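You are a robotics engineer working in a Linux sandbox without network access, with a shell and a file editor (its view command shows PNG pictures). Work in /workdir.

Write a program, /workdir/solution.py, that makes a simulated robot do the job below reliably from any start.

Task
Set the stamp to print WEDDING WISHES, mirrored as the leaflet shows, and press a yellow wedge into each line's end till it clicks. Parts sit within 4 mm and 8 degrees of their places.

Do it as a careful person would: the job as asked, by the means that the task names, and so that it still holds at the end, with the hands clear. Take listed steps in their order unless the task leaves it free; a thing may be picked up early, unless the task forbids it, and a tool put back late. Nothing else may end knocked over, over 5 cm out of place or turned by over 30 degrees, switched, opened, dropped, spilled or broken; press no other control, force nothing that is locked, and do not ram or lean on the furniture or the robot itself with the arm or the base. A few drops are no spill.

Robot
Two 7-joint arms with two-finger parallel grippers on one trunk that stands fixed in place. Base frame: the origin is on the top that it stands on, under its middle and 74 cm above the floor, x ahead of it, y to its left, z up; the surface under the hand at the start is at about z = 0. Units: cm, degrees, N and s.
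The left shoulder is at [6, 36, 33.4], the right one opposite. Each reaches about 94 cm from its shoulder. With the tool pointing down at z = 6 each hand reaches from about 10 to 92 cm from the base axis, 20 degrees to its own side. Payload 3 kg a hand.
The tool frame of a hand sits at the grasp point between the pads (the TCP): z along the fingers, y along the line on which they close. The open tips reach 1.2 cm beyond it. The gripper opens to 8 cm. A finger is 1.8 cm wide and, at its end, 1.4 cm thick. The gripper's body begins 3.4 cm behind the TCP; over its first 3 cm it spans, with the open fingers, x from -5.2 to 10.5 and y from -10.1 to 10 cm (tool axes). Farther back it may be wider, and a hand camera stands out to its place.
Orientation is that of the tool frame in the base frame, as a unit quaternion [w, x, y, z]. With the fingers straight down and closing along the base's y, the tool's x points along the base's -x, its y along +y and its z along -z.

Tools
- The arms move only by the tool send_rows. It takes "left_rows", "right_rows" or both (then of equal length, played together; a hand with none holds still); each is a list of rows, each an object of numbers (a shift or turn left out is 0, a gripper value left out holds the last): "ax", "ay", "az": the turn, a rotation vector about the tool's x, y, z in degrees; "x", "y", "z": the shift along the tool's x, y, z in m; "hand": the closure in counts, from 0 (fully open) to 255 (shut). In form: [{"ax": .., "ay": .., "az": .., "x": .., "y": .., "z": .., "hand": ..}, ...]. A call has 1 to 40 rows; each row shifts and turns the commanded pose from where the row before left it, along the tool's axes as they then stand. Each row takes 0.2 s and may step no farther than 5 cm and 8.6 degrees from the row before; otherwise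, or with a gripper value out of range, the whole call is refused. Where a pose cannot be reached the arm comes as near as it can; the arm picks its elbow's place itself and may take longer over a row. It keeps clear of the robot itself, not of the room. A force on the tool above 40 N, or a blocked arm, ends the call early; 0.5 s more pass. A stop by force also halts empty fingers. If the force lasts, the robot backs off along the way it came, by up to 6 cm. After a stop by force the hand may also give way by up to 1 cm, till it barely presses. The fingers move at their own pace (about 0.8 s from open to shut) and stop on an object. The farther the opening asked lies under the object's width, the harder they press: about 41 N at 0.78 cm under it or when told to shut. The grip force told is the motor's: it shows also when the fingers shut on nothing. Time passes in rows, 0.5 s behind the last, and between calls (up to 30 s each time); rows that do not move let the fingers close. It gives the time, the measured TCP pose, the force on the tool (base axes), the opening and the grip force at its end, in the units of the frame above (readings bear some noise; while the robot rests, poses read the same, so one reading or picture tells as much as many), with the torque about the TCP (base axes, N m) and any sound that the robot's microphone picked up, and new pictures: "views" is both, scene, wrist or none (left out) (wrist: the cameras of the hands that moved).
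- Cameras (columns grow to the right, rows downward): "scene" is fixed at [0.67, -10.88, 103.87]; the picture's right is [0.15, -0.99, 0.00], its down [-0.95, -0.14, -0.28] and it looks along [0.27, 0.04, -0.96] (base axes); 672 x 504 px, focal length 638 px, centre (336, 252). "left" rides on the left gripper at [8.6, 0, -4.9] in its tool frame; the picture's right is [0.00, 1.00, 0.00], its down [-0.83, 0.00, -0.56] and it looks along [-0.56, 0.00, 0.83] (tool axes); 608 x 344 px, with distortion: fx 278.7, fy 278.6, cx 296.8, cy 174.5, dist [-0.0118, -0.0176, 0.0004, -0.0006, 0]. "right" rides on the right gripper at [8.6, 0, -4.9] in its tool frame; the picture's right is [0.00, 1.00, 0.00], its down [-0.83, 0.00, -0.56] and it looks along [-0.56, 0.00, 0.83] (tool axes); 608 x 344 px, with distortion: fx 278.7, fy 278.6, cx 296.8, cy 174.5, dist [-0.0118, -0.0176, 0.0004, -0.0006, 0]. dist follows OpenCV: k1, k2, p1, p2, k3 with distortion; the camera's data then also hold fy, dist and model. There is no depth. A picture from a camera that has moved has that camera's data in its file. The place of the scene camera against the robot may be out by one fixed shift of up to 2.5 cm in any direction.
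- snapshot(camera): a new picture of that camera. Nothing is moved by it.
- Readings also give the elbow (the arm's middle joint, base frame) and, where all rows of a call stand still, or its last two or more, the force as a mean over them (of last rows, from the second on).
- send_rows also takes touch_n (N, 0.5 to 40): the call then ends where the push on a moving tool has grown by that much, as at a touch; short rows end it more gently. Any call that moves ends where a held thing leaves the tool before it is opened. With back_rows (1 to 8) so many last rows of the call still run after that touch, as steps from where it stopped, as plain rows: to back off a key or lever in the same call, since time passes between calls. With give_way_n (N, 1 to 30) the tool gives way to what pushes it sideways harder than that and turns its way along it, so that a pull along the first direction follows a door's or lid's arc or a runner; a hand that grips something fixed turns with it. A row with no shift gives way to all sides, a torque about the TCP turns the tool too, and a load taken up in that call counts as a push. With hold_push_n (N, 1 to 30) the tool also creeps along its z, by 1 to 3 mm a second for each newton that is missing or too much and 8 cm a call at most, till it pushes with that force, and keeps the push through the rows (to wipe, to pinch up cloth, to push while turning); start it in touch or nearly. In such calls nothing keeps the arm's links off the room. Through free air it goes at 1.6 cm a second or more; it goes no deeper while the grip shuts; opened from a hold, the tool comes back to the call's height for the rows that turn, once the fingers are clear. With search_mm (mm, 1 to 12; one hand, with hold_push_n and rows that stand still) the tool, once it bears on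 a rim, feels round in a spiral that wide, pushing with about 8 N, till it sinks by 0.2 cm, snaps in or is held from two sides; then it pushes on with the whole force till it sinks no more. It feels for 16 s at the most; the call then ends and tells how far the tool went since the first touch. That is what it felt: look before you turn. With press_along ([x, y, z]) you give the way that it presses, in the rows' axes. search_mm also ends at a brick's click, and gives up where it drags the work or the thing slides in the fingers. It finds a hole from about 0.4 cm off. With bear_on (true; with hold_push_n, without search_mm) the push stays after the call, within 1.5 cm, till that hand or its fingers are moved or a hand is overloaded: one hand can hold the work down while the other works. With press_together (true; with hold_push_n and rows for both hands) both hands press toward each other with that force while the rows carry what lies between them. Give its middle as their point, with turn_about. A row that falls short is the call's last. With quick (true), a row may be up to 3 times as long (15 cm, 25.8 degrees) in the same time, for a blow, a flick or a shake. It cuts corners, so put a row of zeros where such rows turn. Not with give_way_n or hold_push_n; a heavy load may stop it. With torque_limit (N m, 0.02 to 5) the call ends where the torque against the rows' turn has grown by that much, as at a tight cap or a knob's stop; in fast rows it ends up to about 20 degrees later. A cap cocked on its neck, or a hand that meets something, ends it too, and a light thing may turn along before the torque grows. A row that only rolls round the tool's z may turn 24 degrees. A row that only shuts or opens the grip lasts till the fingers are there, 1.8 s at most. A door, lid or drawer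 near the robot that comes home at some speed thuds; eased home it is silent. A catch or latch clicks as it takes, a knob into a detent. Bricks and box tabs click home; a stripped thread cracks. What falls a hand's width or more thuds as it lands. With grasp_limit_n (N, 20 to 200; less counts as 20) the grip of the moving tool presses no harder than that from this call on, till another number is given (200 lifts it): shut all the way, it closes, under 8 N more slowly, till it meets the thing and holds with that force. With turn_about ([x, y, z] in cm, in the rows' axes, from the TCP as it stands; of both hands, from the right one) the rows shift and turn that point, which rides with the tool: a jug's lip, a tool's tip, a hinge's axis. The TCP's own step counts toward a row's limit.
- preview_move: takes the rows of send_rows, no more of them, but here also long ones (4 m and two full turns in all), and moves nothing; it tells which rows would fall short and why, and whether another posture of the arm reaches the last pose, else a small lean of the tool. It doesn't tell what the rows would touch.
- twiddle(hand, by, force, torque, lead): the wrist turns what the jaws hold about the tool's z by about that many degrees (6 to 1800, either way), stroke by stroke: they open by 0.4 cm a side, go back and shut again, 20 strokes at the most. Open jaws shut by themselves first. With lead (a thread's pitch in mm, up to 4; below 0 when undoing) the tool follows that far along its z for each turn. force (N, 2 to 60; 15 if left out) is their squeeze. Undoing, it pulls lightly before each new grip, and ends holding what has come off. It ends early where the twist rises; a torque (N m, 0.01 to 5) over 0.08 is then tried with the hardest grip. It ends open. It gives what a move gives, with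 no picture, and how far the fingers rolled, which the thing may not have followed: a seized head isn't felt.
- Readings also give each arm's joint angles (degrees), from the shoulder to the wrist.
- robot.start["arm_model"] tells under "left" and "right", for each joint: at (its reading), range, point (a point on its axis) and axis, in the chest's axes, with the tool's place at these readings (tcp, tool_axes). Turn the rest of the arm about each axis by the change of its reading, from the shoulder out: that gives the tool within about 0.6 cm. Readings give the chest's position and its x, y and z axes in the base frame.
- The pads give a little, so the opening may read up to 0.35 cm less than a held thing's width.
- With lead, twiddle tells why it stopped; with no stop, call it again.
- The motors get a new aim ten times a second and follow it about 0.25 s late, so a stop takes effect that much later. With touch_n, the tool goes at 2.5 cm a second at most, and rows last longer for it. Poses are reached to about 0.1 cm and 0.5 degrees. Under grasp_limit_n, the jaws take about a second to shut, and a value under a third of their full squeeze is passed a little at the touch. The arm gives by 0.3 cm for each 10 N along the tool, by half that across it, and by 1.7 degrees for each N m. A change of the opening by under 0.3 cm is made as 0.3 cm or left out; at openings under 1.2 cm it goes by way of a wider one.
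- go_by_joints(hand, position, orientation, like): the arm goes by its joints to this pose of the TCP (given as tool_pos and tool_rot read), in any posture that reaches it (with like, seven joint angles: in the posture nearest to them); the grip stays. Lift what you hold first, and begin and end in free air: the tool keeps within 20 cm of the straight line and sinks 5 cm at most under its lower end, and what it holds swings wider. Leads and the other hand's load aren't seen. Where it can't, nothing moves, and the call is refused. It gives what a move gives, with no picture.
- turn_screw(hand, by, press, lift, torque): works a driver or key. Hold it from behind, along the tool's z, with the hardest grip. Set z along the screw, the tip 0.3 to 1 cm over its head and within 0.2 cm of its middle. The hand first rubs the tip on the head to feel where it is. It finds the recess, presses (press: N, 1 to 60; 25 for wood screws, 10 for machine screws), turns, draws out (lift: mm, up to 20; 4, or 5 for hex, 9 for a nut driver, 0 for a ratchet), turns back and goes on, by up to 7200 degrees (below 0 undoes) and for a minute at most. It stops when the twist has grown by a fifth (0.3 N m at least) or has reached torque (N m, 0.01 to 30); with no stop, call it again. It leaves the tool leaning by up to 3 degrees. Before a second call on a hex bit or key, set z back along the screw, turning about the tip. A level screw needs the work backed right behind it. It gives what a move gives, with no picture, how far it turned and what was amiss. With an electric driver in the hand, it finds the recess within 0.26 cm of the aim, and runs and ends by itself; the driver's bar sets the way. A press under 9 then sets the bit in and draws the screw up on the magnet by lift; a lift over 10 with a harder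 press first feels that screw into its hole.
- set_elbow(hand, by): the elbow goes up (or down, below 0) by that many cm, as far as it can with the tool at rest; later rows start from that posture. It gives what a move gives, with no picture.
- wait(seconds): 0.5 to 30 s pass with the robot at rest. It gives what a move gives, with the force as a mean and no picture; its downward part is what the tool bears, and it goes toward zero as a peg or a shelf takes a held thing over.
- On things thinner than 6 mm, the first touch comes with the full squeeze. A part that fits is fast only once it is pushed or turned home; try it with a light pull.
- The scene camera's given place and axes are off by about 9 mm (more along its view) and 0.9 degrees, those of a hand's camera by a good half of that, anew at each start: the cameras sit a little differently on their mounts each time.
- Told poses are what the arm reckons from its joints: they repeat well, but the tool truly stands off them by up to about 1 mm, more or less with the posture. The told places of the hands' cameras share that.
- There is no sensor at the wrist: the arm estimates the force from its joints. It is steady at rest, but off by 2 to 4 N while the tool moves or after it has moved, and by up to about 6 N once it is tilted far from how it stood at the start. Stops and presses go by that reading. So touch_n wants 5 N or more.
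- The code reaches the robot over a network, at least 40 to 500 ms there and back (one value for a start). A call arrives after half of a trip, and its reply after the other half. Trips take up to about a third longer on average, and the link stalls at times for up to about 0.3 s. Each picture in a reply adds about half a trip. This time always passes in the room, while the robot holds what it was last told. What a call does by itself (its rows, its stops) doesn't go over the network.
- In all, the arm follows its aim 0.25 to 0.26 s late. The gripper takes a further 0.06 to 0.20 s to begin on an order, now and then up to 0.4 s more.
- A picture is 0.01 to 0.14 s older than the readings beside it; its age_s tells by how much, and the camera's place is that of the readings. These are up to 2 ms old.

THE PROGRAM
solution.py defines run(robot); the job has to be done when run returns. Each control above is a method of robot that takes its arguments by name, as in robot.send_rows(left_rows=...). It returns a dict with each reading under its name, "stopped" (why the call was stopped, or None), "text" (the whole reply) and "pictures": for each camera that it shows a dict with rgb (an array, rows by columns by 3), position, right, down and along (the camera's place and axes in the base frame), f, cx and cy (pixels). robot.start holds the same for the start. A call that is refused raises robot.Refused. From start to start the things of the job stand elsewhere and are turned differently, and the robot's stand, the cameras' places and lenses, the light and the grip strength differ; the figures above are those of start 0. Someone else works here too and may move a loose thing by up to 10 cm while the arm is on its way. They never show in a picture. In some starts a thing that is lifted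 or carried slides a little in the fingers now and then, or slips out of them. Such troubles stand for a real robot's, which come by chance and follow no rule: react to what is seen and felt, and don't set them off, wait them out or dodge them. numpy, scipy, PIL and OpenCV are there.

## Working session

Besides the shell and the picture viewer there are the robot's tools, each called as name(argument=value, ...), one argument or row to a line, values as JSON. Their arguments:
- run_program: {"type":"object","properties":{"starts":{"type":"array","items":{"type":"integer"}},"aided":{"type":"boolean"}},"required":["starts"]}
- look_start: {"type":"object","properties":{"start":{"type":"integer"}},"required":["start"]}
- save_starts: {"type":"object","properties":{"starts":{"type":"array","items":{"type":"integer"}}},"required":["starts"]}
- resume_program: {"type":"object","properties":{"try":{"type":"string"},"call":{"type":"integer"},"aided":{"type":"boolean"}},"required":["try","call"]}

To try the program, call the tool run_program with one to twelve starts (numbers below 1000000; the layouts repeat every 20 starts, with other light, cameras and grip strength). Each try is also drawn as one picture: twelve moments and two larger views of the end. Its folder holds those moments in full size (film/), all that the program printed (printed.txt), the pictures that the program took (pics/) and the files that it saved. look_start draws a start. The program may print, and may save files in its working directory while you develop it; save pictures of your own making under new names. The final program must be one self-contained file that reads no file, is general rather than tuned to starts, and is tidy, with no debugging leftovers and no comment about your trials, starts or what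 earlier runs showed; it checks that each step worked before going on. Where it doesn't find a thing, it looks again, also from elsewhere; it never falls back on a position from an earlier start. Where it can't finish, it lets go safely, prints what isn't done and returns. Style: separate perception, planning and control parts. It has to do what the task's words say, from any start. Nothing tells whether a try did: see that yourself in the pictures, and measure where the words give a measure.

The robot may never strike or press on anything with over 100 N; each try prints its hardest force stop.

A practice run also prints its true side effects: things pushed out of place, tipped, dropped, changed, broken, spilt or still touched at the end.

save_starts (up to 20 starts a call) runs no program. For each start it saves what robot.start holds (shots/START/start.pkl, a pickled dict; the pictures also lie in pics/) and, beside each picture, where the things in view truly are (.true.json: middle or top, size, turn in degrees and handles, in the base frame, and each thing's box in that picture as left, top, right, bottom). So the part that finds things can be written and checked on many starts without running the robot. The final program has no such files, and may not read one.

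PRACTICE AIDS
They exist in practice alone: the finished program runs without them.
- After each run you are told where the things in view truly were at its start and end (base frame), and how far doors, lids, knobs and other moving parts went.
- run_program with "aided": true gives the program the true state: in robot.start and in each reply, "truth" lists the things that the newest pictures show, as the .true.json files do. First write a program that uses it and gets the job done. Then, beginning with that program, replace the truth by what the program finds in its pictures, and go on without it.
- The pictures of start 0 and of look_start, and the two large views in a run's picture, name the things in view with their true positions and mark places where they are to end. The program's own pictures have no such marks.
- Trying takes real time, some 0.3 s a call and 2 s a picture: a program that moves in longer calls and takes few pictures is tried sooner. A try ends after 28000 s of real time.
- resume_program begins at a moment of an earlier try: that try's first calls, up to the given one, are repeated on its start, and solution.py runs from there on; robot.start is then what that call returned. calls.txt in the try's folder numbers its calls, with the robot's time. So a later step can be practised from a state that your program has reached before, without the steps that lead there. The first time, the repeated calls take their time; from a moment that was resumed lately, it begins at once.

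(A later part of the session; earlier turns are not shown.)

run_program(
  starts=[400,401,402,403,404,405,406,407,412,416,413,419],
  aided=false,
)

```text
start 400: the program ran to its end; ended at 1286 s after 818 calls; force stops 0; side effects: none; picture: runs/021_start400/film.png
truly, at the start (base frame, cm): type holder middle [35.3, -11.7, 1.4], turned -175.0 degrees; letter w block middle [29.2, -44.0, 1.5], turned -84.0 degrees; letter e block middle [31.4, 31.6, 1.1], turned 175.0 degrees; letter d block middle [36.4, -50.7, 1.5], turned -88.0 degrees; letter d block middle [34.8, 15.3, 1.5], turned 56.0 degrees; letter i block middle [25.9, 23.4, 1.5], turned 47.0 degrees; letter n block middle [35.9, -36.7, 1.5], turned -84.0 degrees; letter g block middle [43.0, 13.5, 1.5], turned -97.0 degrees; letter w block middle [47.6, -46.3, 1.5], turned 24.0 degrees; letter i block middle [25.1, 11.5, 1.5], turned -99.0 degrees; letter s block middle [29.4, -51.0, 1.5], turned -79.0 degrees; letter h block middle [36.1, -43.7, 1.5], turned -91.0 degrees; letter e block middle [23.9, 28.9, 1.1], turned 70.0 degrees; letter s block middle [33.8, 22.7, 1.5], turned 135.0 degrees; locking wedge middle [43.0, 6.5, 1.3], turned -90.0 degrees; locking wedge middle [28.9, -37.0, 1.3], turned -88.0 degrees
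truly, at the end (base frame, cm): type holder middle [35.0, -11.8, 1.4], turned -175.0 degrees; letter w block middle [29.7, -10.3, 2.9], turned -175.0 degrees; letter e block middle [36.8, -9.6, 2.9], turned -175.0 degrees; letter d block middle [32.7, -14.1, 2.9], turned -175.0 degrees; letter d block middle [34.5, -14.0, 2.9], turned -175.0 degrees; letter i block middle [31.4, -10.1, 2.9], turned 5.0 degrees; letter n block middle [38.1, -13.6, 2.9], turned -174.0 degrees; letter g block middle [40.0, -13.4, 2.9], turned -175.0 degrees; letter w block middle [29.1, -14.5, 2.9], turned -175.0 degrees; letter i block middle [36.3, -13.8, 2.9], turned -175.0 degrees; letter s block middle [33.2, -9.9, 2.9], turned 5.0 degrees; letter h block middle [35.0, -9.8, 2.9], turned -175.0 degrees; letter e block middle [30.9, -14.3, 2.9], turned -175.0 degrees; letter s block middle [38.7, -9.4, 2.9], turned -175.0 degrees; locking wedge middle [40.3, -9.3, 2.7], turned -176.0 degrees; locking wedge middle [41.6, -13.3, 2.7], turned -174.0 degrees
Trying again: the D can't be taken as planned
Trying again: the I can't be taken as planned
Trying again: the wedge isn't where it was
The stamp is set and locked.
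seated 15 views 88 real 1426s

start 401: the program ran to its end; ended at 872 s after 621 calls; force stops 0; side effects: none; picture: runs/021_start401/film.png
truly, at the start (base frame, cm): type holder middle [37.7, -7.0, 1.4], turned 109.0 degrees; letter w block middle [29.0, -34.5, 1.5], turned -86.0 degrees; letter e block middle [38.6, 32.6, 1.5], turned 166.0 degrees; letter d block middle [36.0, -41.5, 1.5], turned -90.0 degrees; letter d block middle [38.2, 24.1, 1.5], turned 88.0 degrees; letter i block middle [32.5, 16.0, 1.5], turned 87.0 degrees; letter n block middle [36.0, -27.5, 1.5], turned -86.0 degrees; letter g block middle [43.2, 21.7, 1.5], turned -95.0 degrees; letter w block middle [43.8, -50.8, 1.1], turned -44.0 degrees; letter i block middle [32.9, 24.5, 1.5], turned 18.0 degrees; letter s block middle [29.0, -41.5, 1.5], turned -81.0 degrees; letter h block middle [36.0, -34.5, 1.5], turned -93.0 degrees; letter e block middle [28.7, 32.0, 1.5], turned -134.0 degrees; letter s block middle [29.0, 21.5, 1.5], turned -91.0 degrees; locking wedge middle [43.4, 14.7, 1.3], turned -88.0 degrees; locking wedge middle [29.0, -27.5, 1.3], turned -90.0 degrees
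truly, at the end (base frame, cm): type holder middle [37.6, -6.8, 1.4], turned 109.0 degrees; letter w block middle [37.8, -1.2, 2.9], turned 109.0 degrees; letter e block middle [34.2, -3.4, 2.9], turned 109.0 degrees; letter d block middle [35.4, -6.8, 2.9], turned 109.0 degrees; letter d block middle [34.8, -5.1, 2.9], turned 109.0 degrees; letter i block middle [36.1, -8.5, 2.9], turned 109.0 degrees; letter n block middle [36.6, -10.2, 2.9], turned -70.0 degrees; letter g block middle [37.2, -11.9, 2.9], turned 110.0 degrees; letter w block middle [33.6, -1.7, 2.9], turned 109.0 degrees; letter i block middle [38.4, -2.9, 2.9], turned 109.0 degrees; letter s block middle [40.8, -9.7, 2.9], turned -71.0 degrees; letter h block middle [39.6, -6.3, 2.9], turned -71.0 degrees; letter e block middle [40.2, -8.0, 2.9], turned 109.0 degrees; letter s block middle [39.0, -4.6, 2.9], turned -71.0 degrees; locking wedge middle [41.3, -11.3, 2.7], turned -71.0 degrees; locking wedge middle [37.7, -13.5, 2.7], turned -71.0 degrees
The stamp is set and locked.
seated 15 views 69 real 1024s

start 402: the program ran to its end; ended at 970 s after 711 calls; force stops 0; side effects: none; picture: runs/021_start402/film.png
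truly, at the start (base frame, cm): type holder middle [29.4, 2.8, 1.4], turned -94.0 degrees; letter w block middle [28.4, -24.2, 1.5], turned -95.0 degrees; letter e block middle [23.6, 42.9, 1.5], turned 86.0 degrees; letter d block middle [34.3, -32.2, 1.5], turned -99.0 degrees; letter d block middle [24.8, 52.8, 1.1], turned 31.0 degrees; letter i block middle [35.5, 31.6, 1.5], turned 83.0 degrees; letter n block middle [36.4, -18.4, 1.5], turned -95.0 degrees; letter g block middle [41.4, 33.3, 1.5], turned -97.0 degrees; letter w block middle [45.5, -27.1, 1.5], turned -35.0 degrees; letter i block middle [23.1, 28.2, 1.5], turned -75.0 degrees; letter s block middle [27.4, -31.1, 1.5], turned -90.0 degrees; letter h block middle [35.3, -25.3, 1.5], turned -102.0 degrees; letter e block middle [28.5, 29.0, 1.5], turned -70.0 degrees; letter s block middle [36.5, 49.5, 1.1], turned -153.0 degrees; locking wedge middle [41.4, 26.3, 1.3], turned -90.0 degrees; locking wedge middle [29.5, -17.3, 1.3], turned -99.0 degrees
truly, at the end (base frame, cm): type holder middle [29.4, 2.5, 1.4], turned -94.0 degrees; letter w block middle [31.0, -3.7, 2.9], turned -94.0 degrees; letter e block middle [27.5, 4.7, 2.9], turned -95.0 degrees; letter d block middle [31.3, -0.1, 2.9], turned -94.0 degrees; letter d block middle [31.4, 1.7, 2.9], turned -95.0 degrees; letter i block middle [31.5, 3.5, 2.9], turned 85.0 degrees; letter n block middle [31.7, 5.3, 2.9], turned -95.0 degrees; letter g block middle [31.9, 7.1, 2.9], turned -95.0 degrees; letter w block middle [27.0, -2.5, 2.9], turned -95.0 degrees; letter i block middle [27.1, -0.7, 2.9], turned -95.0 degrees; letter s block middle [27.2, 1.1, 2.9], turned -94.0 degrees; letter h block middle [27.4, 2.9, 2.9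], turned -94.0 degrees; letter e block middle [31.1, -1.9, 2.9], turned -94.0 degrees; letter s block middle [27.7, 6.5, 2.9], turned 85.0 degrees; locking wedge middle [32.0, 8.7, 2.7], turned -95.0 degrees; locking wedge middle [27.8, 8.1, 2.7], turned -95.0 degrees
Trying again: the wedge isn't where it was
The stamp is set and locked.
seated 15 views 82 real 1060s

start 403: the program ran to its end; ended at 1151 s after 698 calls; force stops 0; side effects: none; picture: runs/021_start403/film.png
truly, at the start (base frame, cm): type holder middle [34.2, 6.2, 1.4], turned 95.0 degrees; letter w block middle [27.7, -24.5, 1.5], turned -84.0 degrees; letter e block middle [24.5, 33.2, 1.5], turned -165.0 degrees; letter d block middle [35.0, -31.3, 1.5], turned -88.0 degrees; letter d block middle [30.8, 27.2, 1.5], turned 62.0 degrees; letter i block middle [36.6, 35.5, 1.5], turned -1.0 degrees; letter n block middle [34.5, -17.3, 1.5], turned -84.0 degrees; letter g block middle [43.0, 33.5, 1.5], turned -97.0 degrees; letter w block middle [40.9, -29.4, 1.5], turned 49.0 degrees; letter i block middle [34.0, 41.9, 1.5], turned -45.0 degrees; letter s block middle [28.0, -31.5, 1.5], turned -79.0 degrees; letter h block middle [34.7, -24.3, 1.5], turned -91.0 degrees; letter e block middle [21.8, 27.0, 1.1], turned 18.0 degrees; letter s block middle [28.3, 52.6, 1.1], turned 160.0 degrees; locking wedge middle [43.0, 26.5, 1.3], turned -90.0 degrees; locking wedge middle [27.5, -17.5, 1.3], turned -88.0 degrees
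truly, at the end (base frame, cm): type holder middle [34.2, 6.6, 1.4], turned 95.0 degrees; letter w block middle [35.8, 12.0, 2.9], turned 95.0 degrees; letter e block middle [31.8, 10.8, 2.9], turned 95.0 degrees; letter d block middle [32.1, 7.2, 2.9], turned 95.0 degrees; letter d block middle [31.9, 9.0, 2.9], turned 95.0 degrees; letter i block middle [35.9, 10.2, 2.9], turned 95.0 degrees; letter n block middle [32.4, 3.6, 2.9], turned -85.0 degrees; letter g block middle [32.5, 1.8, 2.9], turned 95.0 degrees; letter w block middle [31.6, 12.6, 2.9], turned 95.0 degrees; letter i block middle [32.2, 5.4, 2.9], turned -85.0 degrees; letter s block middle [36.1, 8.4, 2.9], turned -85.0 degrees; letter h block middle [36.2, 6.6, 2.9], turned -85.0 degrees; letter e block middle [36.4, 4.8, 2.9], turned 95.0 degrees; letter s block middle [36.5, 2.9, 2.9], turned 95.0 degrees; locking wedge middle [36.7, 1.3, 2.7], turned -84.0 degrees; locking wedge middle [32.7, 0.1, 2.7], turned -84.0 degrees
Trying again: the wedge isn't where it was
The stamp is set and locked.
seated 15 views 84 real 1293s

start 404: the program ran to its end; ended at 1014 s after 648 calls; force stops 0; side effects: none; picture: runs/021_start404/film.png
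truly, at the start (base frame, cm): type holder middle [29.1, -7.0, 1.4], turned 34.0 degrees; letter w block middle [29.0, -39.5, 1.5], turned -86.0 degrees; letter e block middle [32.0, 11.1, 1.5], turned -112.0 degrees; letter d block middle [36.0, -46.5, 1.5], turned -90.0 degrees; letter d block middle [37.9, 21.8, 1.5], turned 152.0 degrees; letter i block middle [28.6, 28.5, 1.5], turned -173.0 degrees; letter n block middle [36.0, -32.5, 1.5], turned -86.0 degrees; letter g block middle [43.0, 18.5, 1.5], turned -97.0 degrees; letter w block middle [51.3, -41.2, 1.1], turned -170.0 degrees; letter i block middle [29.2, 36.8, 1.1], turned 55.0 degrees; letter s block middle [29.0, -46.5, 1.5], turned -81.0 degrees; letter h block middle [36.0, -39.5, 1.5], turned -93.0 degrees; letter e block middle [27.1, 14.8, 1.5], turned 169.0 degrees; letter s block middle [36.7, 33.6, 1.1], turned 36.0 degrees; locking wedge middle [43.0, 11.5, 1.3], turned -90.0 degrees; locking wedge middle [29.0, -32.5, 1.3], turned -90.0 degrees
truly, at the end (base frame, cm): type holder middle [29.4, -6.9, 1.4], turned 34.0 degrees; letter w block middle [34.9, -5.7, 2.9], turned 34.0 degrees; letter e block middle [31.8, -2.7, 2.9], turned 34.0 degrees; letter d block middle [28.8, -4.7, 2.9], turned 34.0 degrees; letter d block middle [30.3, -3.7, 2.9], turned 34.0 degrees; letter i block middle [33.4, -6.7, 2.9], turned -146.0 degrees; letter n block middle [25.8, -6.7, 2.9], turned -146.0 degrees; letter g block middle [24.4, -7.8, 2.9], turned 34.0 degrees; letter w block middle [33.4, -1.8, 2.9], turned 34.0 degrees; letter i block middle [27.3, -5.7, 2.9], turned 34.0 degrees; letter s block middle [27.4, -10.7, 2.9], turned -146.0 degrees; letter h block middle [30.4, -8.6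, 2.9], turned -146.0 degrees; letter e block middle [28.9, -9.7, 2.9], turned 34.0 degrees; letter s block middle [31.9, -7.7, 2.9], turned -146.0 degrees; locking wedge middle [22.9, -8.7, 2.7], turned -146.0 degrees; locking wedge middle [26.0, -11.6, 2.7], turned -146.0 degrees
Trying again: the W isn't where it was
The stamp is set and locked.
seated 15 views 73 real 1106s

start 405: the program ran to its end; ended at 974 s after 637 calls; force stops 0; side effects: none; picture: runs/021_start405/film.png
truly, at the start (base frame, cm): type holder middle [38.5, 1.7, 1.4], turned 37.0 degrees; letter w block middle [29.0, -24.5, 1.5], turned -86.0 degrees; letter e block middle [28.4, 49.3, 1.1], turned -104.0 degrees; letter d block middle [36.0, -31.5, 1.5], turned -90.0 degrees; letter d block middle [27.3, 34.8, 1.5], turned 15.0 degrees; letter i block middle [24.7, 38.7, 1.5], turned 175.0 degrees; letter n block middle [36.0, -17.5, 1.5], turned -86.0 degrees; letter g block middle [43.0, 33.5, 1.5], turned -97.0 degrees; letter w block middle [40.9, -41.7, 1.1], turned 33.0 degrees; letter i block middle [28.2, 44.5, 1.5], turned -143.0 degrees; letter s block middle [29.0, -31.5, 1.5], turned -81.0 degrees; letter h block middle [36.0, -24.5, 1.5], turned -93.0 degrees; letter e block middle [31.0, 29.9, 1.5], turned -40.0 degrees; letter s block middle [27.1, 27.0, 1.5], turned 1.0 degrees; locking wedge middle [43.0, 26.5, 1.3], turned -90.0 degrees; locking wedge middle [29.0, -17.5, 1.3], turned -90.0 degrees
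truly, at the end (base frame, cm): type holder middle [39.5, 2.4, 1.4], turned 37.0 degrees; letter w block middle [43.0, 7.7, 2.9], turned 38.0 degrees; letter e block middle [39.1, -0.5, 2.9], turned 38.0 degrees; letter d block middle [40.1, 5.4, 2.9], turned 38.0 degrees; letter d block middle [38.7, 4.4, 2.9], turned 38.0 degrees; letter i block middle [37.2, 3.3, 2.9], turned -142.0 degrees; letter n block middle [35.8, 2.2, 2.9], turned -142.0 degrees; letter g block middle [34.4, 1.1, 2.9], turned 38.0 degrees; letter w block middle [44.9, 3.9, 2.9], turned 37.0 degrees; letter i block middle [43.4, 2.8, 2.9], turned -142.0 degrees; letter s block middle [42.0, 1.7, 2.9], turned -142.0 degrees; letter h block middle [40.5, 0.7, 2.9], turned -142.0 degrees; letter e block middle [41.5, 6.6, 2.9], turned 37.0 degrees; letter s block middle [37.7, -1.5, 2.9], turned 38.0 degrees; locking wedge middle [36.4, -2.6, 2.7], turned -142.0 degrees; locking wedge middle [33.2, 0.1, 2.7], turned -143.0 degrees
The stamp is set and locked.
seated 15 views 70 real 1106s

start 406: the program ran to its end; ended at 1022 s after 697 calls; force stops 0; side effects: none; picture: runs/021_start406/film.png
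truly, at the start (base frame, cm): type holder middle [37.7, 6.5, 1.4], turned 72.0 degrees; letter w block middle [28.1, -19.8, 1.5], turned -80.0 degrees; letter e block middle [32.9, 46.1, 1.5], turned 70.0 degrees; letter d block middle [35.8, -26.0, 1.5], turned -84.0 degrees; letter d block middle [30.6, 31.8, 1.5], turned 70.0 degrees; letter i block middle [37.2, 56.1, 1.1], turned 157.0 degrees; letter n block middle [34.3, -12.1, 1.5], turned -80.0 degrees; letter g block middle [43.9, 37.6, 1.5], turned -94.0 degrees; letter w block middle [39.7, -22.9, 1.5], turned 170.0 degrees; letter i block middle [26.2, 47.6, 1.5], turned 171.0 degrees; letter s block middle [28.9, -26.7, 1.5], turned -75.0 degrees; letter h block middle [35.1, -19.0, 1.5], turned -87.0 degrees; letter e block middle [31.4, 36.8, 1.5], turned -15.0 degrees; letter s block middle [29.1, 43.0, 1.5], turned -98.0 degrees; locking wedge middle [44.3, 30.6, 1.3], turned -87.0 degrees; locking wedge middle [27.4, -12.8, 1.3], turned -84.0 degrees
truly, at the end (base frame, cm): type holder middle [37.7, 7.2, 1.4], turned 72.0 degrees; letter w block middle [41.2, 11.5, 2.9], turned 72.0 degrees; letter e block middle [37.1, 11.9, 2.9], turned 72.0 degrees; letter d block middle [36.0, 8.4, 2.9], turned 72.0 degrees; letter d block middle [36.5, 10.2, 2.9], turned 72.0 degrees; letter i block middle [40.7, 9.8, 2.9], turned 72.0 degrees; letter n block middle [34.9, 5.0, 2.9], turned -108.0 degrees; letter g block middle [34.3, 3.3, 2.9], turned 72.0 degrees; letter w block middle [37.6, 13.6, 2.9], turned 72.0 degrees; letter i block middle [35.4, 6.7, 2.9], turned 72.0 degrees; letter s block middle [40.2, 8.1, 2.9], turned -108.0 degrees; letter h block middle [39.6, 6.3, 2.9], turned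 -108.0 degrees; letter e block middle [39.0, 4.6, 2.9], turned 72.0 degrees; letter s block middle [38.5, 2.9, 2.9], turned -108.0 degrees; locking wedge middle [38.0, 1.3, 2.7], turned -109.0 degrees; locking wedge middle [33.8, 1.7, 2.7], turned -108.0 degrees
The stamp is set and locked.
seated 15 views 74 real 1139s

start 407: the program ran to its end; ended at 583 s after 417 calls; force stops 0; side effects: none; picture: runs/021_start407/film.png
truly, at the start (base frame, cm): type holder middle [37.7, -0.8, 1.4], turned 33.0 degrees; letter w block middle [28.5, -31.1, 1.5], turned -88.0 degrees; letter e block middle [37.7, 23.5, 1.5], turned -115.0 degrees; letter d block middle [35.3, -38.3, 1.5], turned -92.0 degrees; letter d block middle [38.1, 46.1, 1.1], turned 169.0 degrees; letter i block middle [19.5, 38.8, 0.9], turned 7.0 degrees; letter n block middle [35.7, -24.3, 1.5], turned -88.0 degrees; letter g block middle [43.0, 28.5, 1.5], turned -97.0 degrees; letter w block middle [51.2, -32.1, 1.1], turned 142.0 degrees; letter i block middle [36.0, 33.9, 1.5], turned -167.0 degrees; letter s block middle [28.3, -38.1, 1.5], turned -83.0 degrees; letter h block middle [35.5, -31.3, 1.5], turned -95.0 degrees; letter e block middle [26.4, 39.3, 1.5], turned 111.0 degrees; letter s block middle [33.7, 23.9, 1.5], turned 103.0 degrees; locking wedge middle [43.0, 21.5, 1.3], turned -90.0 degrees; locking wedge middle [28.7, -24.1, 1.3], turned -92.0 degrees
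truly, at the end (base frame, cm): type holder middle [37.8, -0.7, 1.4], turned 33.0 degrees; letter w block middle [41.9, 4.3, 2.9], turned 33.0 degrees; letter e block middle [40.4, 3.3, 2.9], turned 33.0 degrees; letter d block middle [37.3, 1.4, 2.9], turned 33.0 degrees; letter d block middle [38.9, 2.3, 2.9], turned 33.0 degrees; letter i block middle [19.5, 38.8, 0.9], turned 7.0 degrees; letter n block middle [34.3, -0.6, 2.9], turned -147.0 degrees; letter g block middle [32.7, -1.6, 2.9], turned 33.0 degrees; letter w block middle [43.2, 0.3, 2.9], turned 33.0 degrees; letter i block middle [35.8, 0.4, 2.9], turned -147.0 degrees; letter s block middle [28.3, -38.1, 1.5], turned -83.0 degrees; letter h block middle [35.5, -31.3, 1.5], turned -95.0 degrees; letter e block middle [26.4, 39.3, 1.5], turned 111.0 degrees; letter s block middle [33.7, 23.9, 1.5], turned 103.0 degrees; locking wedge middle [28.7, -24.1, 1.3], turned -92.0 degrees; baby t-shirt middle [31.6, -58.6, 3.1], its own corners (two of the hem, then the upper outer ends) [[26.7, -61.2, 0.2], [30.3, -60.1, 0.2], [39.6, -63.7, 0.4], [27.9, -49.3, 0.1]], the middle of its top edge [39.9, -53.9, 0.8], 24% lying open
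Trying again: the E isn't where it was
Stopping: neither hand can bring the I to its place
Not done. Not seen in place: I, S, H, E, S, wedge, wedge. Lines locked: 0.
seated 8 views 67 real 630s

start 412: the program ran to its end; ended at 1022 s after 744 calls; force stops 0; side effects: none; picture: runs/021_start412/film.png
truly, at the start (base frame, cm): type holder middle [27.1, -9.3, 1.4], turned 95.0 degrees; letter w block middle [27.9, -35.4, 1.5], turned -91.0 degrees; letter e block middle [28.0, 32.6, 1.5], turned -44.0 degrees; letter d block middle [34.3, -42.9, 1.5], turned -95.0 degrees; letter d block middle [38.5, 42.4, 1.1], turned 75.0 degrees; letter i block middle [39.2, 19.4, 1.5], turned 168.0 degrees; letter n block middle [35.5, -29.0, 1.5], turned -91.0 degrees; letter g block middle [43.0, 23.5, 1.5], turned -97.0 degrees; letter w block middle [41.1, -43.9, 1.5], turned 168.0 degrees; letter i block middle [21.8, 33.6, 1.1], turned -166.0 degrees; letter s block middle [27.3, -42.3, 1.5], turned -86.0 degrees; letter h block middle [34.9, -35.9, 1.5], turned -98.0 degrees; letter e block middle [37.7, 26.9, 1.5], turned -95.0 degrees; letter s block middle [33.0, 20.6, 1.5], turned -92.0 degrees; locking wedge middle [43.0, 16.5, 1.3], turned -90.0 degrees; locking wedge middle [28.5, -28.4, 1.3], turned -95.0 degrees
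truly, at the end (base frame, cm): type holder middle [27.1, -8.6, 1.4], turned 95.0 degrees; letter w block middle [28.7, -3.2, 2.9], turned 95.0 degrees; letter e block middle [29.4, -10.4, 2.9], turned 95.0 degrees; letter d block middle [24.9, -6.4, 2.9], turned 95.0 degrees; letter d block middle [25.1, -8.2, 2.9], turned 95.0 degrees; letter i block middle [28.9, -5.0, 2.9], turned 95.0 degrees; letter n block middle [25.4, -11.8, 2.9], turned -85.0 degrees; letter g block middle [25.5, -13.6, 2.9], turned 96.0 degrees; letter w block middle [24.5, -2.8, 2.9], turned 95.0 degrees; letter i block middle [25.2, -10.0, 2.9], turned 95.0 degrees; letter s block middle [29.1, -6.8, 2.9], turned -85.0 degrees; letter h block middle [29.2, -8.6, 2.9], turned -85.0 degrees; letter e block middle [24.7, -4.6, 2.9], turned 95.0 degrees; letter s block middle [29.5, -12.2, 2.9], turned -85.0 degrees; locking wedge middle [29.7, -13.9, 2.7], turned -85.0 degrees; locking wedge middle [25.7, -15.2, 2.7], turned -85.0 degrees
The stamp is set and locked.
seated 15 views 76 real 1215s

start 416: the program ran to its end; ended at 1056 s after 742 calls; force stops 0; side effects: none; picture: runs/021_start416/film.png
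truly, at the start (base frame, cm): type holder middle [32.1, -8.3, 1.4], turned -160.0 degrees; letter w block middle [28.2, -38.5, 1.5], turned -81.0 degrees; letter e block middle [26.9, 18.5, 1.5], turned 54.0 degrees; letter d block middle [35.8, -44.9, 1.5], turned -85.0 degrees; letter d block middle [36.0, 23.5, 1.5], turned -81.0 degrees; letter i block middle [32.5, 41.7, 1.1], turned -125.0 degrees; letter n block middle [34.6, -30.9, 1.5], turned -81.0 degrees; letter g block middle [43.0, 23.5, 1.5], turned -97.0 degrees; letter w block middle [39.8, -33.7, 1.5], turned -17.0 degrees; letter i block middle [24.8, 30.1, 1.5], turned -73.0 degrees; letter s block middle [28.9, -45.5, 1.5], turned -76.0 degrees; letter h block middle [35.2, -37.9, 1.5], turned -88.0 degrees; letter e block middle [37.9, 17.1, 1.5], turned -132.0 degrees; letter s block middle [21.6, 34.3, 1.1], turned -144.0 degrees; locking wedge middle [43.0, 16.5, 1.3], turned -90.0 degrees; locking wedge middle [27.6, -31.6, 1.3], turned -85.0 degrees
truly, at the end (base frame, cm): type holder middle [31.4, -8.4, 1.4], turned -160.0 degrees; letter w block middle [26.5, -12.4, 2.9], turned -160.0 degrees; letter e block middle [28.1, -11.8, 2.9], turned -160.0 degrees; letter d block middle [31.5, -10.6, 2.9], turned -160.0 degrees; letter d block middle [29.8, -11.2, 2.9], turned -160.0 degrees; letter i block middle [27.6, -7.6, 2.9], turned -160.0 degrees; letter n block middle [34.9, -9.3, 2.9], turned -160.0 degrees; letter g block middle [36.6, -8.8, 2.9], turned -160.0 degrees; letter w block middle [25.8, -8.3, 2.9], turned -160.0 degrees; letter i block middle [33.2, -10.0, 2.9], turned -160.0 degrees; letter s block middle [34.4, -5.2, 2.9], turned 19.0 degrees; letter h block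 middle [30.9, -6.4, 2.9], turned -160.0 degrees; letter e block middle [32.6, -5.8, 2.9], turned -160.0 degrees; letter s block middle [29.2, -7.0, 2.9], turned -161.0 degrees; locking wedge middle [38.1, -8.2, 2.7], turned -161.0 degrees; locking wedge middle [35.9, -4.6, 2.7], turned -161.0 degrees
Trying again: the E can't be taken as planned
The stamp is set and locked.
seated 15 views 76 real 1242s

start 413: the program ran to its end; ended at 1261 s after 739 calls; force stops 0; side effects: none; picture: runs/021_start413/film.png
truly, at the start (base frame, cm): type holder middle [32.5, -13.5, 1.4], turned -61.0 degrees; letter w block middle [23.1, -38.4, 1.5], turned -89.0 degrees; letter e block middle [19.0, 31.7, 1.5], turned -51.0 degrees; letter d block middle [29.7, -45.8, 1.5], turned -93.0 degrees; letter d block middle [26.7, 22.6, 1.5], turned -163.0 degrees; letter i block middle [24.8, 42.6, 1.1], turned 104.0 degrees; letter n block middle [30.5, -31.8, 1.5], turned -89.0 degrees; letter g block middle [36.6, 22.1, 1.5], turned -97.0 degrees; letter w block middle [38.8, -41.8, 1.5], turned -64.0 degrees; letter i block middle [20.0, 27.2, 1.5], turned 109.0 degrees; letter h block middle [30.1, -38.8, 1.5], turned -96.0 degrees; letter e block middle [33.9, 42.7, 1.1], turned 112.0 degrees; letter s block middle [24.8, 28.9, 1.5], turned -139.0 degrees; locking wedge middle [36.6, 15.1, 1.3], turned -90.0 degrees; locking wedge middle [23.6, -31.4, 1.3], turned -93.0 degrees; stamp leaflet middle [56.8, -11.3, 13.3], turned -87.0 degrees
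truly, at the end (base frame, cm): type holder middle [32.8, -14.1, 1.4], turned -61.0 degrees; letter w block middle [33.6, -19.6, 2.9], turned -61.0 degrees; letter e block middle [30.1, -13.3, 2.9], turned -61.0 degrees; letter d block middle [35.0, -13.6, 2.9], turned -61.0 degrees; letter d block middle [35.8, -15.2, 2.9], turned -61.0 degrees; letter i block middle [34.1, -12.1, 2.9], turned 119.0 degrees; letter n block middle [33.2, -10.5, 2.9], turned -61.0 degrees; letter g block middle [32.3, -8.8, 2.9], turned -61.0 degrees; letter w block middle [37.6, -18.4, 2.9], turned -61.0 degrees; letter i block middle [32.7, -18.0, 2.9], turned 119.0 degrees; letter s block middle [29.2, -11.7, 2.9], turned -61.0 degrees; letter h block middle [30.9, -14.9, 2.9], turned -61.0 degrees; letter e block middle [36.7, -16.8, 2.9], turned -61.0 degrees; letter s block middle [31.8, -16.4, 2.9], turned 119.0 degrees; locking wedge middle [31.5, -7.5, 2.7], turned -61.0 degrees; locking wedge middle [28.4, -10.3, 2.7], turned -61.0 degrees
The stamp is set and locked.
seated 15 views 78 real 1415s

start 419: the program ran to its end; ended at 1209 s after 672 calls; force stops 0; side effects: none; picture: runs/021_start419/film.png
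truly, at the start (base frame, cm): type holder middle [29.0, 3.6, 1.4], turned -164.0 degrees; letter w block middle [28.1, -24.6, 1.5], turned -92.0 degrees; letter e block middle [25.2, 31.3, 1.5], turned 156.0 degrees; letter d block middle [34.2, -32.3, 1.5], turned -96.0 degrees; letter d block middle [34.9, 28.7, 1.5], turned 101.0 degrees; letter i block middle [26.2, 37.2, 1.5], turned 35.0 degrees; letter n block middle [35.8, -18.4, 1.5], turned -92.0 degrees; letter g block middle [43.0, 33.5, 1.5], turned -97.0 degrees; letter w block middle [41.3, -35.3, 1.5], turned 91.0 degrees; letter i block middle [24.4, 41.4, 1.5], turned -91.0 degrees; letter s block middle [27.3, -31.5, 1.5], turned -87.0 degrees; letter h block middle [35.0, -25.3, 1.5], turned -99.0 degrees; letter e block middle [24.6, 27.1, 1.5], turned -79.0 degrees; letter s block middle [27.6, 53.0, 1.1], turned 164.0 degrees; locking wedge middle [43.0, 26.5, 1.3], turned -90.0 degrees; locking wedge middle [28.9, -17.6, 1.3], turned -96.0 degrees
truly, at the end (base frame, cm): type holder middle [28.8, 3.3, 1.4], turned -165.0 degrees; letter w block middle [23.4, -0.2, 2.9], turned -166.0 degrees; letter e block middle [25.2, 0.2, 2.9], turned -165.0 degrees; letter d block middle [28.7, 1.1, 2.9], turned -165.0 degrees; letter d block middle [26.9, 0.7, 2.9], turned -165.0 degrees; letter i block middle [30.4, 1.6, 2.9], turned 15.0 degrees; letter n block middle [32.2, 2.1, 2.9], turned -165.0 degrees; letter g block middle [34.0, 2.6, 2.9], turned -165.0 degrees; letter w block middle [23.2, 3.9, 2.9], turned -164.0 degrees; letter i block middle [25.0, 4.4, 2.9], turned 15.0 degrees; letter s block middle [32.1, 6.3, 2.9], turned -164.0 degrees; letter h block middle [28.5, 5.4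, 2.9], turned -165.0 degrees; letter e block middle [30.3, 5.8, 2.9], turned -165.0 degrees; letter s block middle [26.7, 4.9, 2.9], turned -165.0 degrees; locking wedge middle [33.5, 6.7, 2.7], turned -165.0 degrees; locking wedge middle [35.5, 3.0, 2.7], turned -165.0 degrees
The stamp is set and locked.
seated 15 views 73 real 1384s
```

```bash
cd /workdir && grep -v "locate_seated" runs/021_start407/log.txt | grep -v "^      #" | tail -60 | cut -c1-230
```

```text
  = locate_loose view51 D[30.91, 5.95, 1.1] turn[0.0, 0.0, -89.8] s0.99 [0.0s]
> seat  D[0.73, 2.06, 2.9] turn[0.0, 0.0, 0.0] s0.00
    view52 right held D[0.25, -0.0, 1.38] turn[180.0, -0.0, 0.0] s0.00
  = track_holder  True [0.0s]
  = locate_held view52 D[0.2, -0.05, 1.32] turn[180.0, -0.0, 0.0] s0.96 [0.0s]
> insert  D[0.73, 2.06, 2.9] turn[0.0, 0.0, 0.0] s0.00 0.73
    view53 right held None
  = track_holder  True [0.0s]
  = choose  right I[35.94, 33.98, 1.5] turn[0.0, 0.0, 13.6] s0.99 [35.7, 33.92, 2.87, 193.59, 0.0] > [35.48, 0.19, 4.27, 213.36, 0.0] seats=True [0.0s]
> take  right I[35.94, 33.98, 1.5] turn[0.0, 0.0, 13.6] s0.99 [35.7, 33.92, 2.87, 193.59, 0.0] > [35.48, 0.19, 4.27, 213.36, 0.0] seats=True
    view54 right held None
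  = locate_loose view54 I[35.89, 33.94, 1.5] turn[0.0, 0.0, 13.4] s0.99 [0.0s]
> seat  I[-1.07, 2.06, 2.9] turn[0.0, 0.0, 0.0] s0.00
    view55 right held I[0.33, -0.0, 1.42] turn[180.0, -0.0, 0.0] s0.00
  = track_holder  True [0.0s]
  = locate_held view55 I[0.3, -0.04, 1.37] turn[-180.0, 0.0, 0.0] s0.99 [0.0s]
> insert  I[-1.07, 2.06, 2.9] turn[0.0, 0.0, 0.0] s0.00 0.75
    view56 right held None
  = track_holder  True [0.0s]
  = choose  left N[35.69, -24.28, 1.5] turn[0.0, 0.0, 92.3] s0.99 [35.7, -24.53, 2.87, -87.73, 0.0] > [33.97, -0.76, 4.27, -146.72, 0.0] seats=True [0.1s]
> take  left N[35.69, -24.28, 1.5] turn[0.0, 0.0, 92.3] s0.99 [35.7, -24.53, 2.87, -87.73, 0.0] > [33.97, -0.76, 4.27, -146.72, 0.0] seats=True
    view57 left held None
  = locate_loose view57 N[35.7, -24.24, 1.5] turn[0.0, 0.0, 92.7] s0.98 [0.0s]
> seat  N[-2.88, 2.06, 2.9] turn[0.0, 0.0, 0.0] s0.00
    view58 left held N[0.3, -0.0, 1.38] turn[180.0, -0.0, 0.0] s0.00
  = track_holder  True [0.0s]
  = locate_held view58 N[0.29, -0.06, 1.37] turn[180.0, -0.0, 0.0] s0.97 [0.0s]
> insert  N[-2.88, 2.06, 2.9] turn[0.0, 0.0, 0.0] s0.00 0.73
    view59 left held None
  = track_holder  True [0.0s]
  = choose  right G[42.96, 28.55, 1.5] turn[-0.0, -0.0, -95.4] s0.99 [42.98, 28.8, 2.87, 84.63, 0.0] > [32.51, -1.76, 4.27, 213.02, 0.0] seats=True [0.1s]
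> take  right G[42.96, 28.55, 1.5] turn[-0.0, -0.0, -95.4] s0.99 [42.98, 28.8, 2.87, 84.63, 0.0] > [32.51, -1.76, 4.27, 213.02, 0.0] seats=True
    view60 right held None
  = locate_loose view60 G[42.94, 28.52, 1.5] turn[-0.0, -0.0, -95.9] s0.99 [0.0s]
> seat  G[-4.68, 2.06, 2.9] turn[0.0, 0.0, 0.0] s0.00
    view61 right held G[0.24, -0.0, 1.35] turn[180.0, -0.0, 0.0] s0.00
  = track_holder  True [0.0s]
  = locate_held view61 G[0.22, -0.04, 1.33] turn[180.0, -0.0, 0.0] s0.98 [0.0s]
> insert  G[-4.68, 2.06, 2.9] turn[0.0, 0.0, 0.0] s0.00 0.75
    view62 right held None
  = track_holder  True [0.0s]
  = choose  right W[51.23, -31.99, 1.1] turn[0.0, 0.0, 142.6] s0.98 [51.23, -31.99, 2.72, 142.64, 0.0] > [31.0, 6.0, 2.72, 150.0, 0.0] seats=False [0.1s]
> take  right W[51.23, -31.99, 1.1] turn[0.0, 0.0, 142.6] s0.98 [51.23, -31.99, 2.72, 142.64, 0.0] > [31.0, 6.0, 2.72, 150.0, 0.0] seats=False
    view63 right held None
  = locate_loose view63 W[51.14, -32.09, 1.1] turn[0.0, 0.0, 142.1] s0.98 [0.0s]
> set_down  [31.0, 6.0, 2.72, 150.0, 0.0]
  = choose  right W[31.05, 6.11, 1.1] turn[0.0, 0.0, 149.6] s0.00 [31.27, 5.98, 2.47, 149.62, 0.0] > [43.03, 0.28, 4.27, 32.94, 0.0] seats=True [0.0s]
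> take  right W[31.05, 6.11, 1.1] turn[0.0, 0.0, 149.6] s0.00 [31.27, 5.98, 2.47, 149.62, 0.0] > [43.03, 0.28, 4.27, 32.94, 0.0] seats=True
    view64 right held None
  = locate_loose view64 W[31.01, 6.11, 1.1] turn[0.0, 0.0, 149.8] s0.98 [0.0s]
> seat  W[5.22, -2.06, 2.9] turn[0.0, 0.0, 0.0] s0.00
    view65 right held W[-0.24, 0.0, 1.34] turn[0.0, 180.0, 0.0] s0.00
  = track_holder  True [0.0s]
  = locate_held view65 W[-0.17, 0.07, 1.43] turn[-0.0, 180.0, 0.0] s0.96 [0.0s]
> insert  W[5.22, -2.06, 2.9] turn[0.0, 0.0, 0.0] s0.00 0.70
    view66 right held None
  = track_holder  True [0.0s]
!! Stopping: neither hand can bring the I to its place
!! Not done. Not seen in place: I, S, H, E, S, wedge, wedge. Lines locked: 0.
!! seated 8 views 67 real 630s
```

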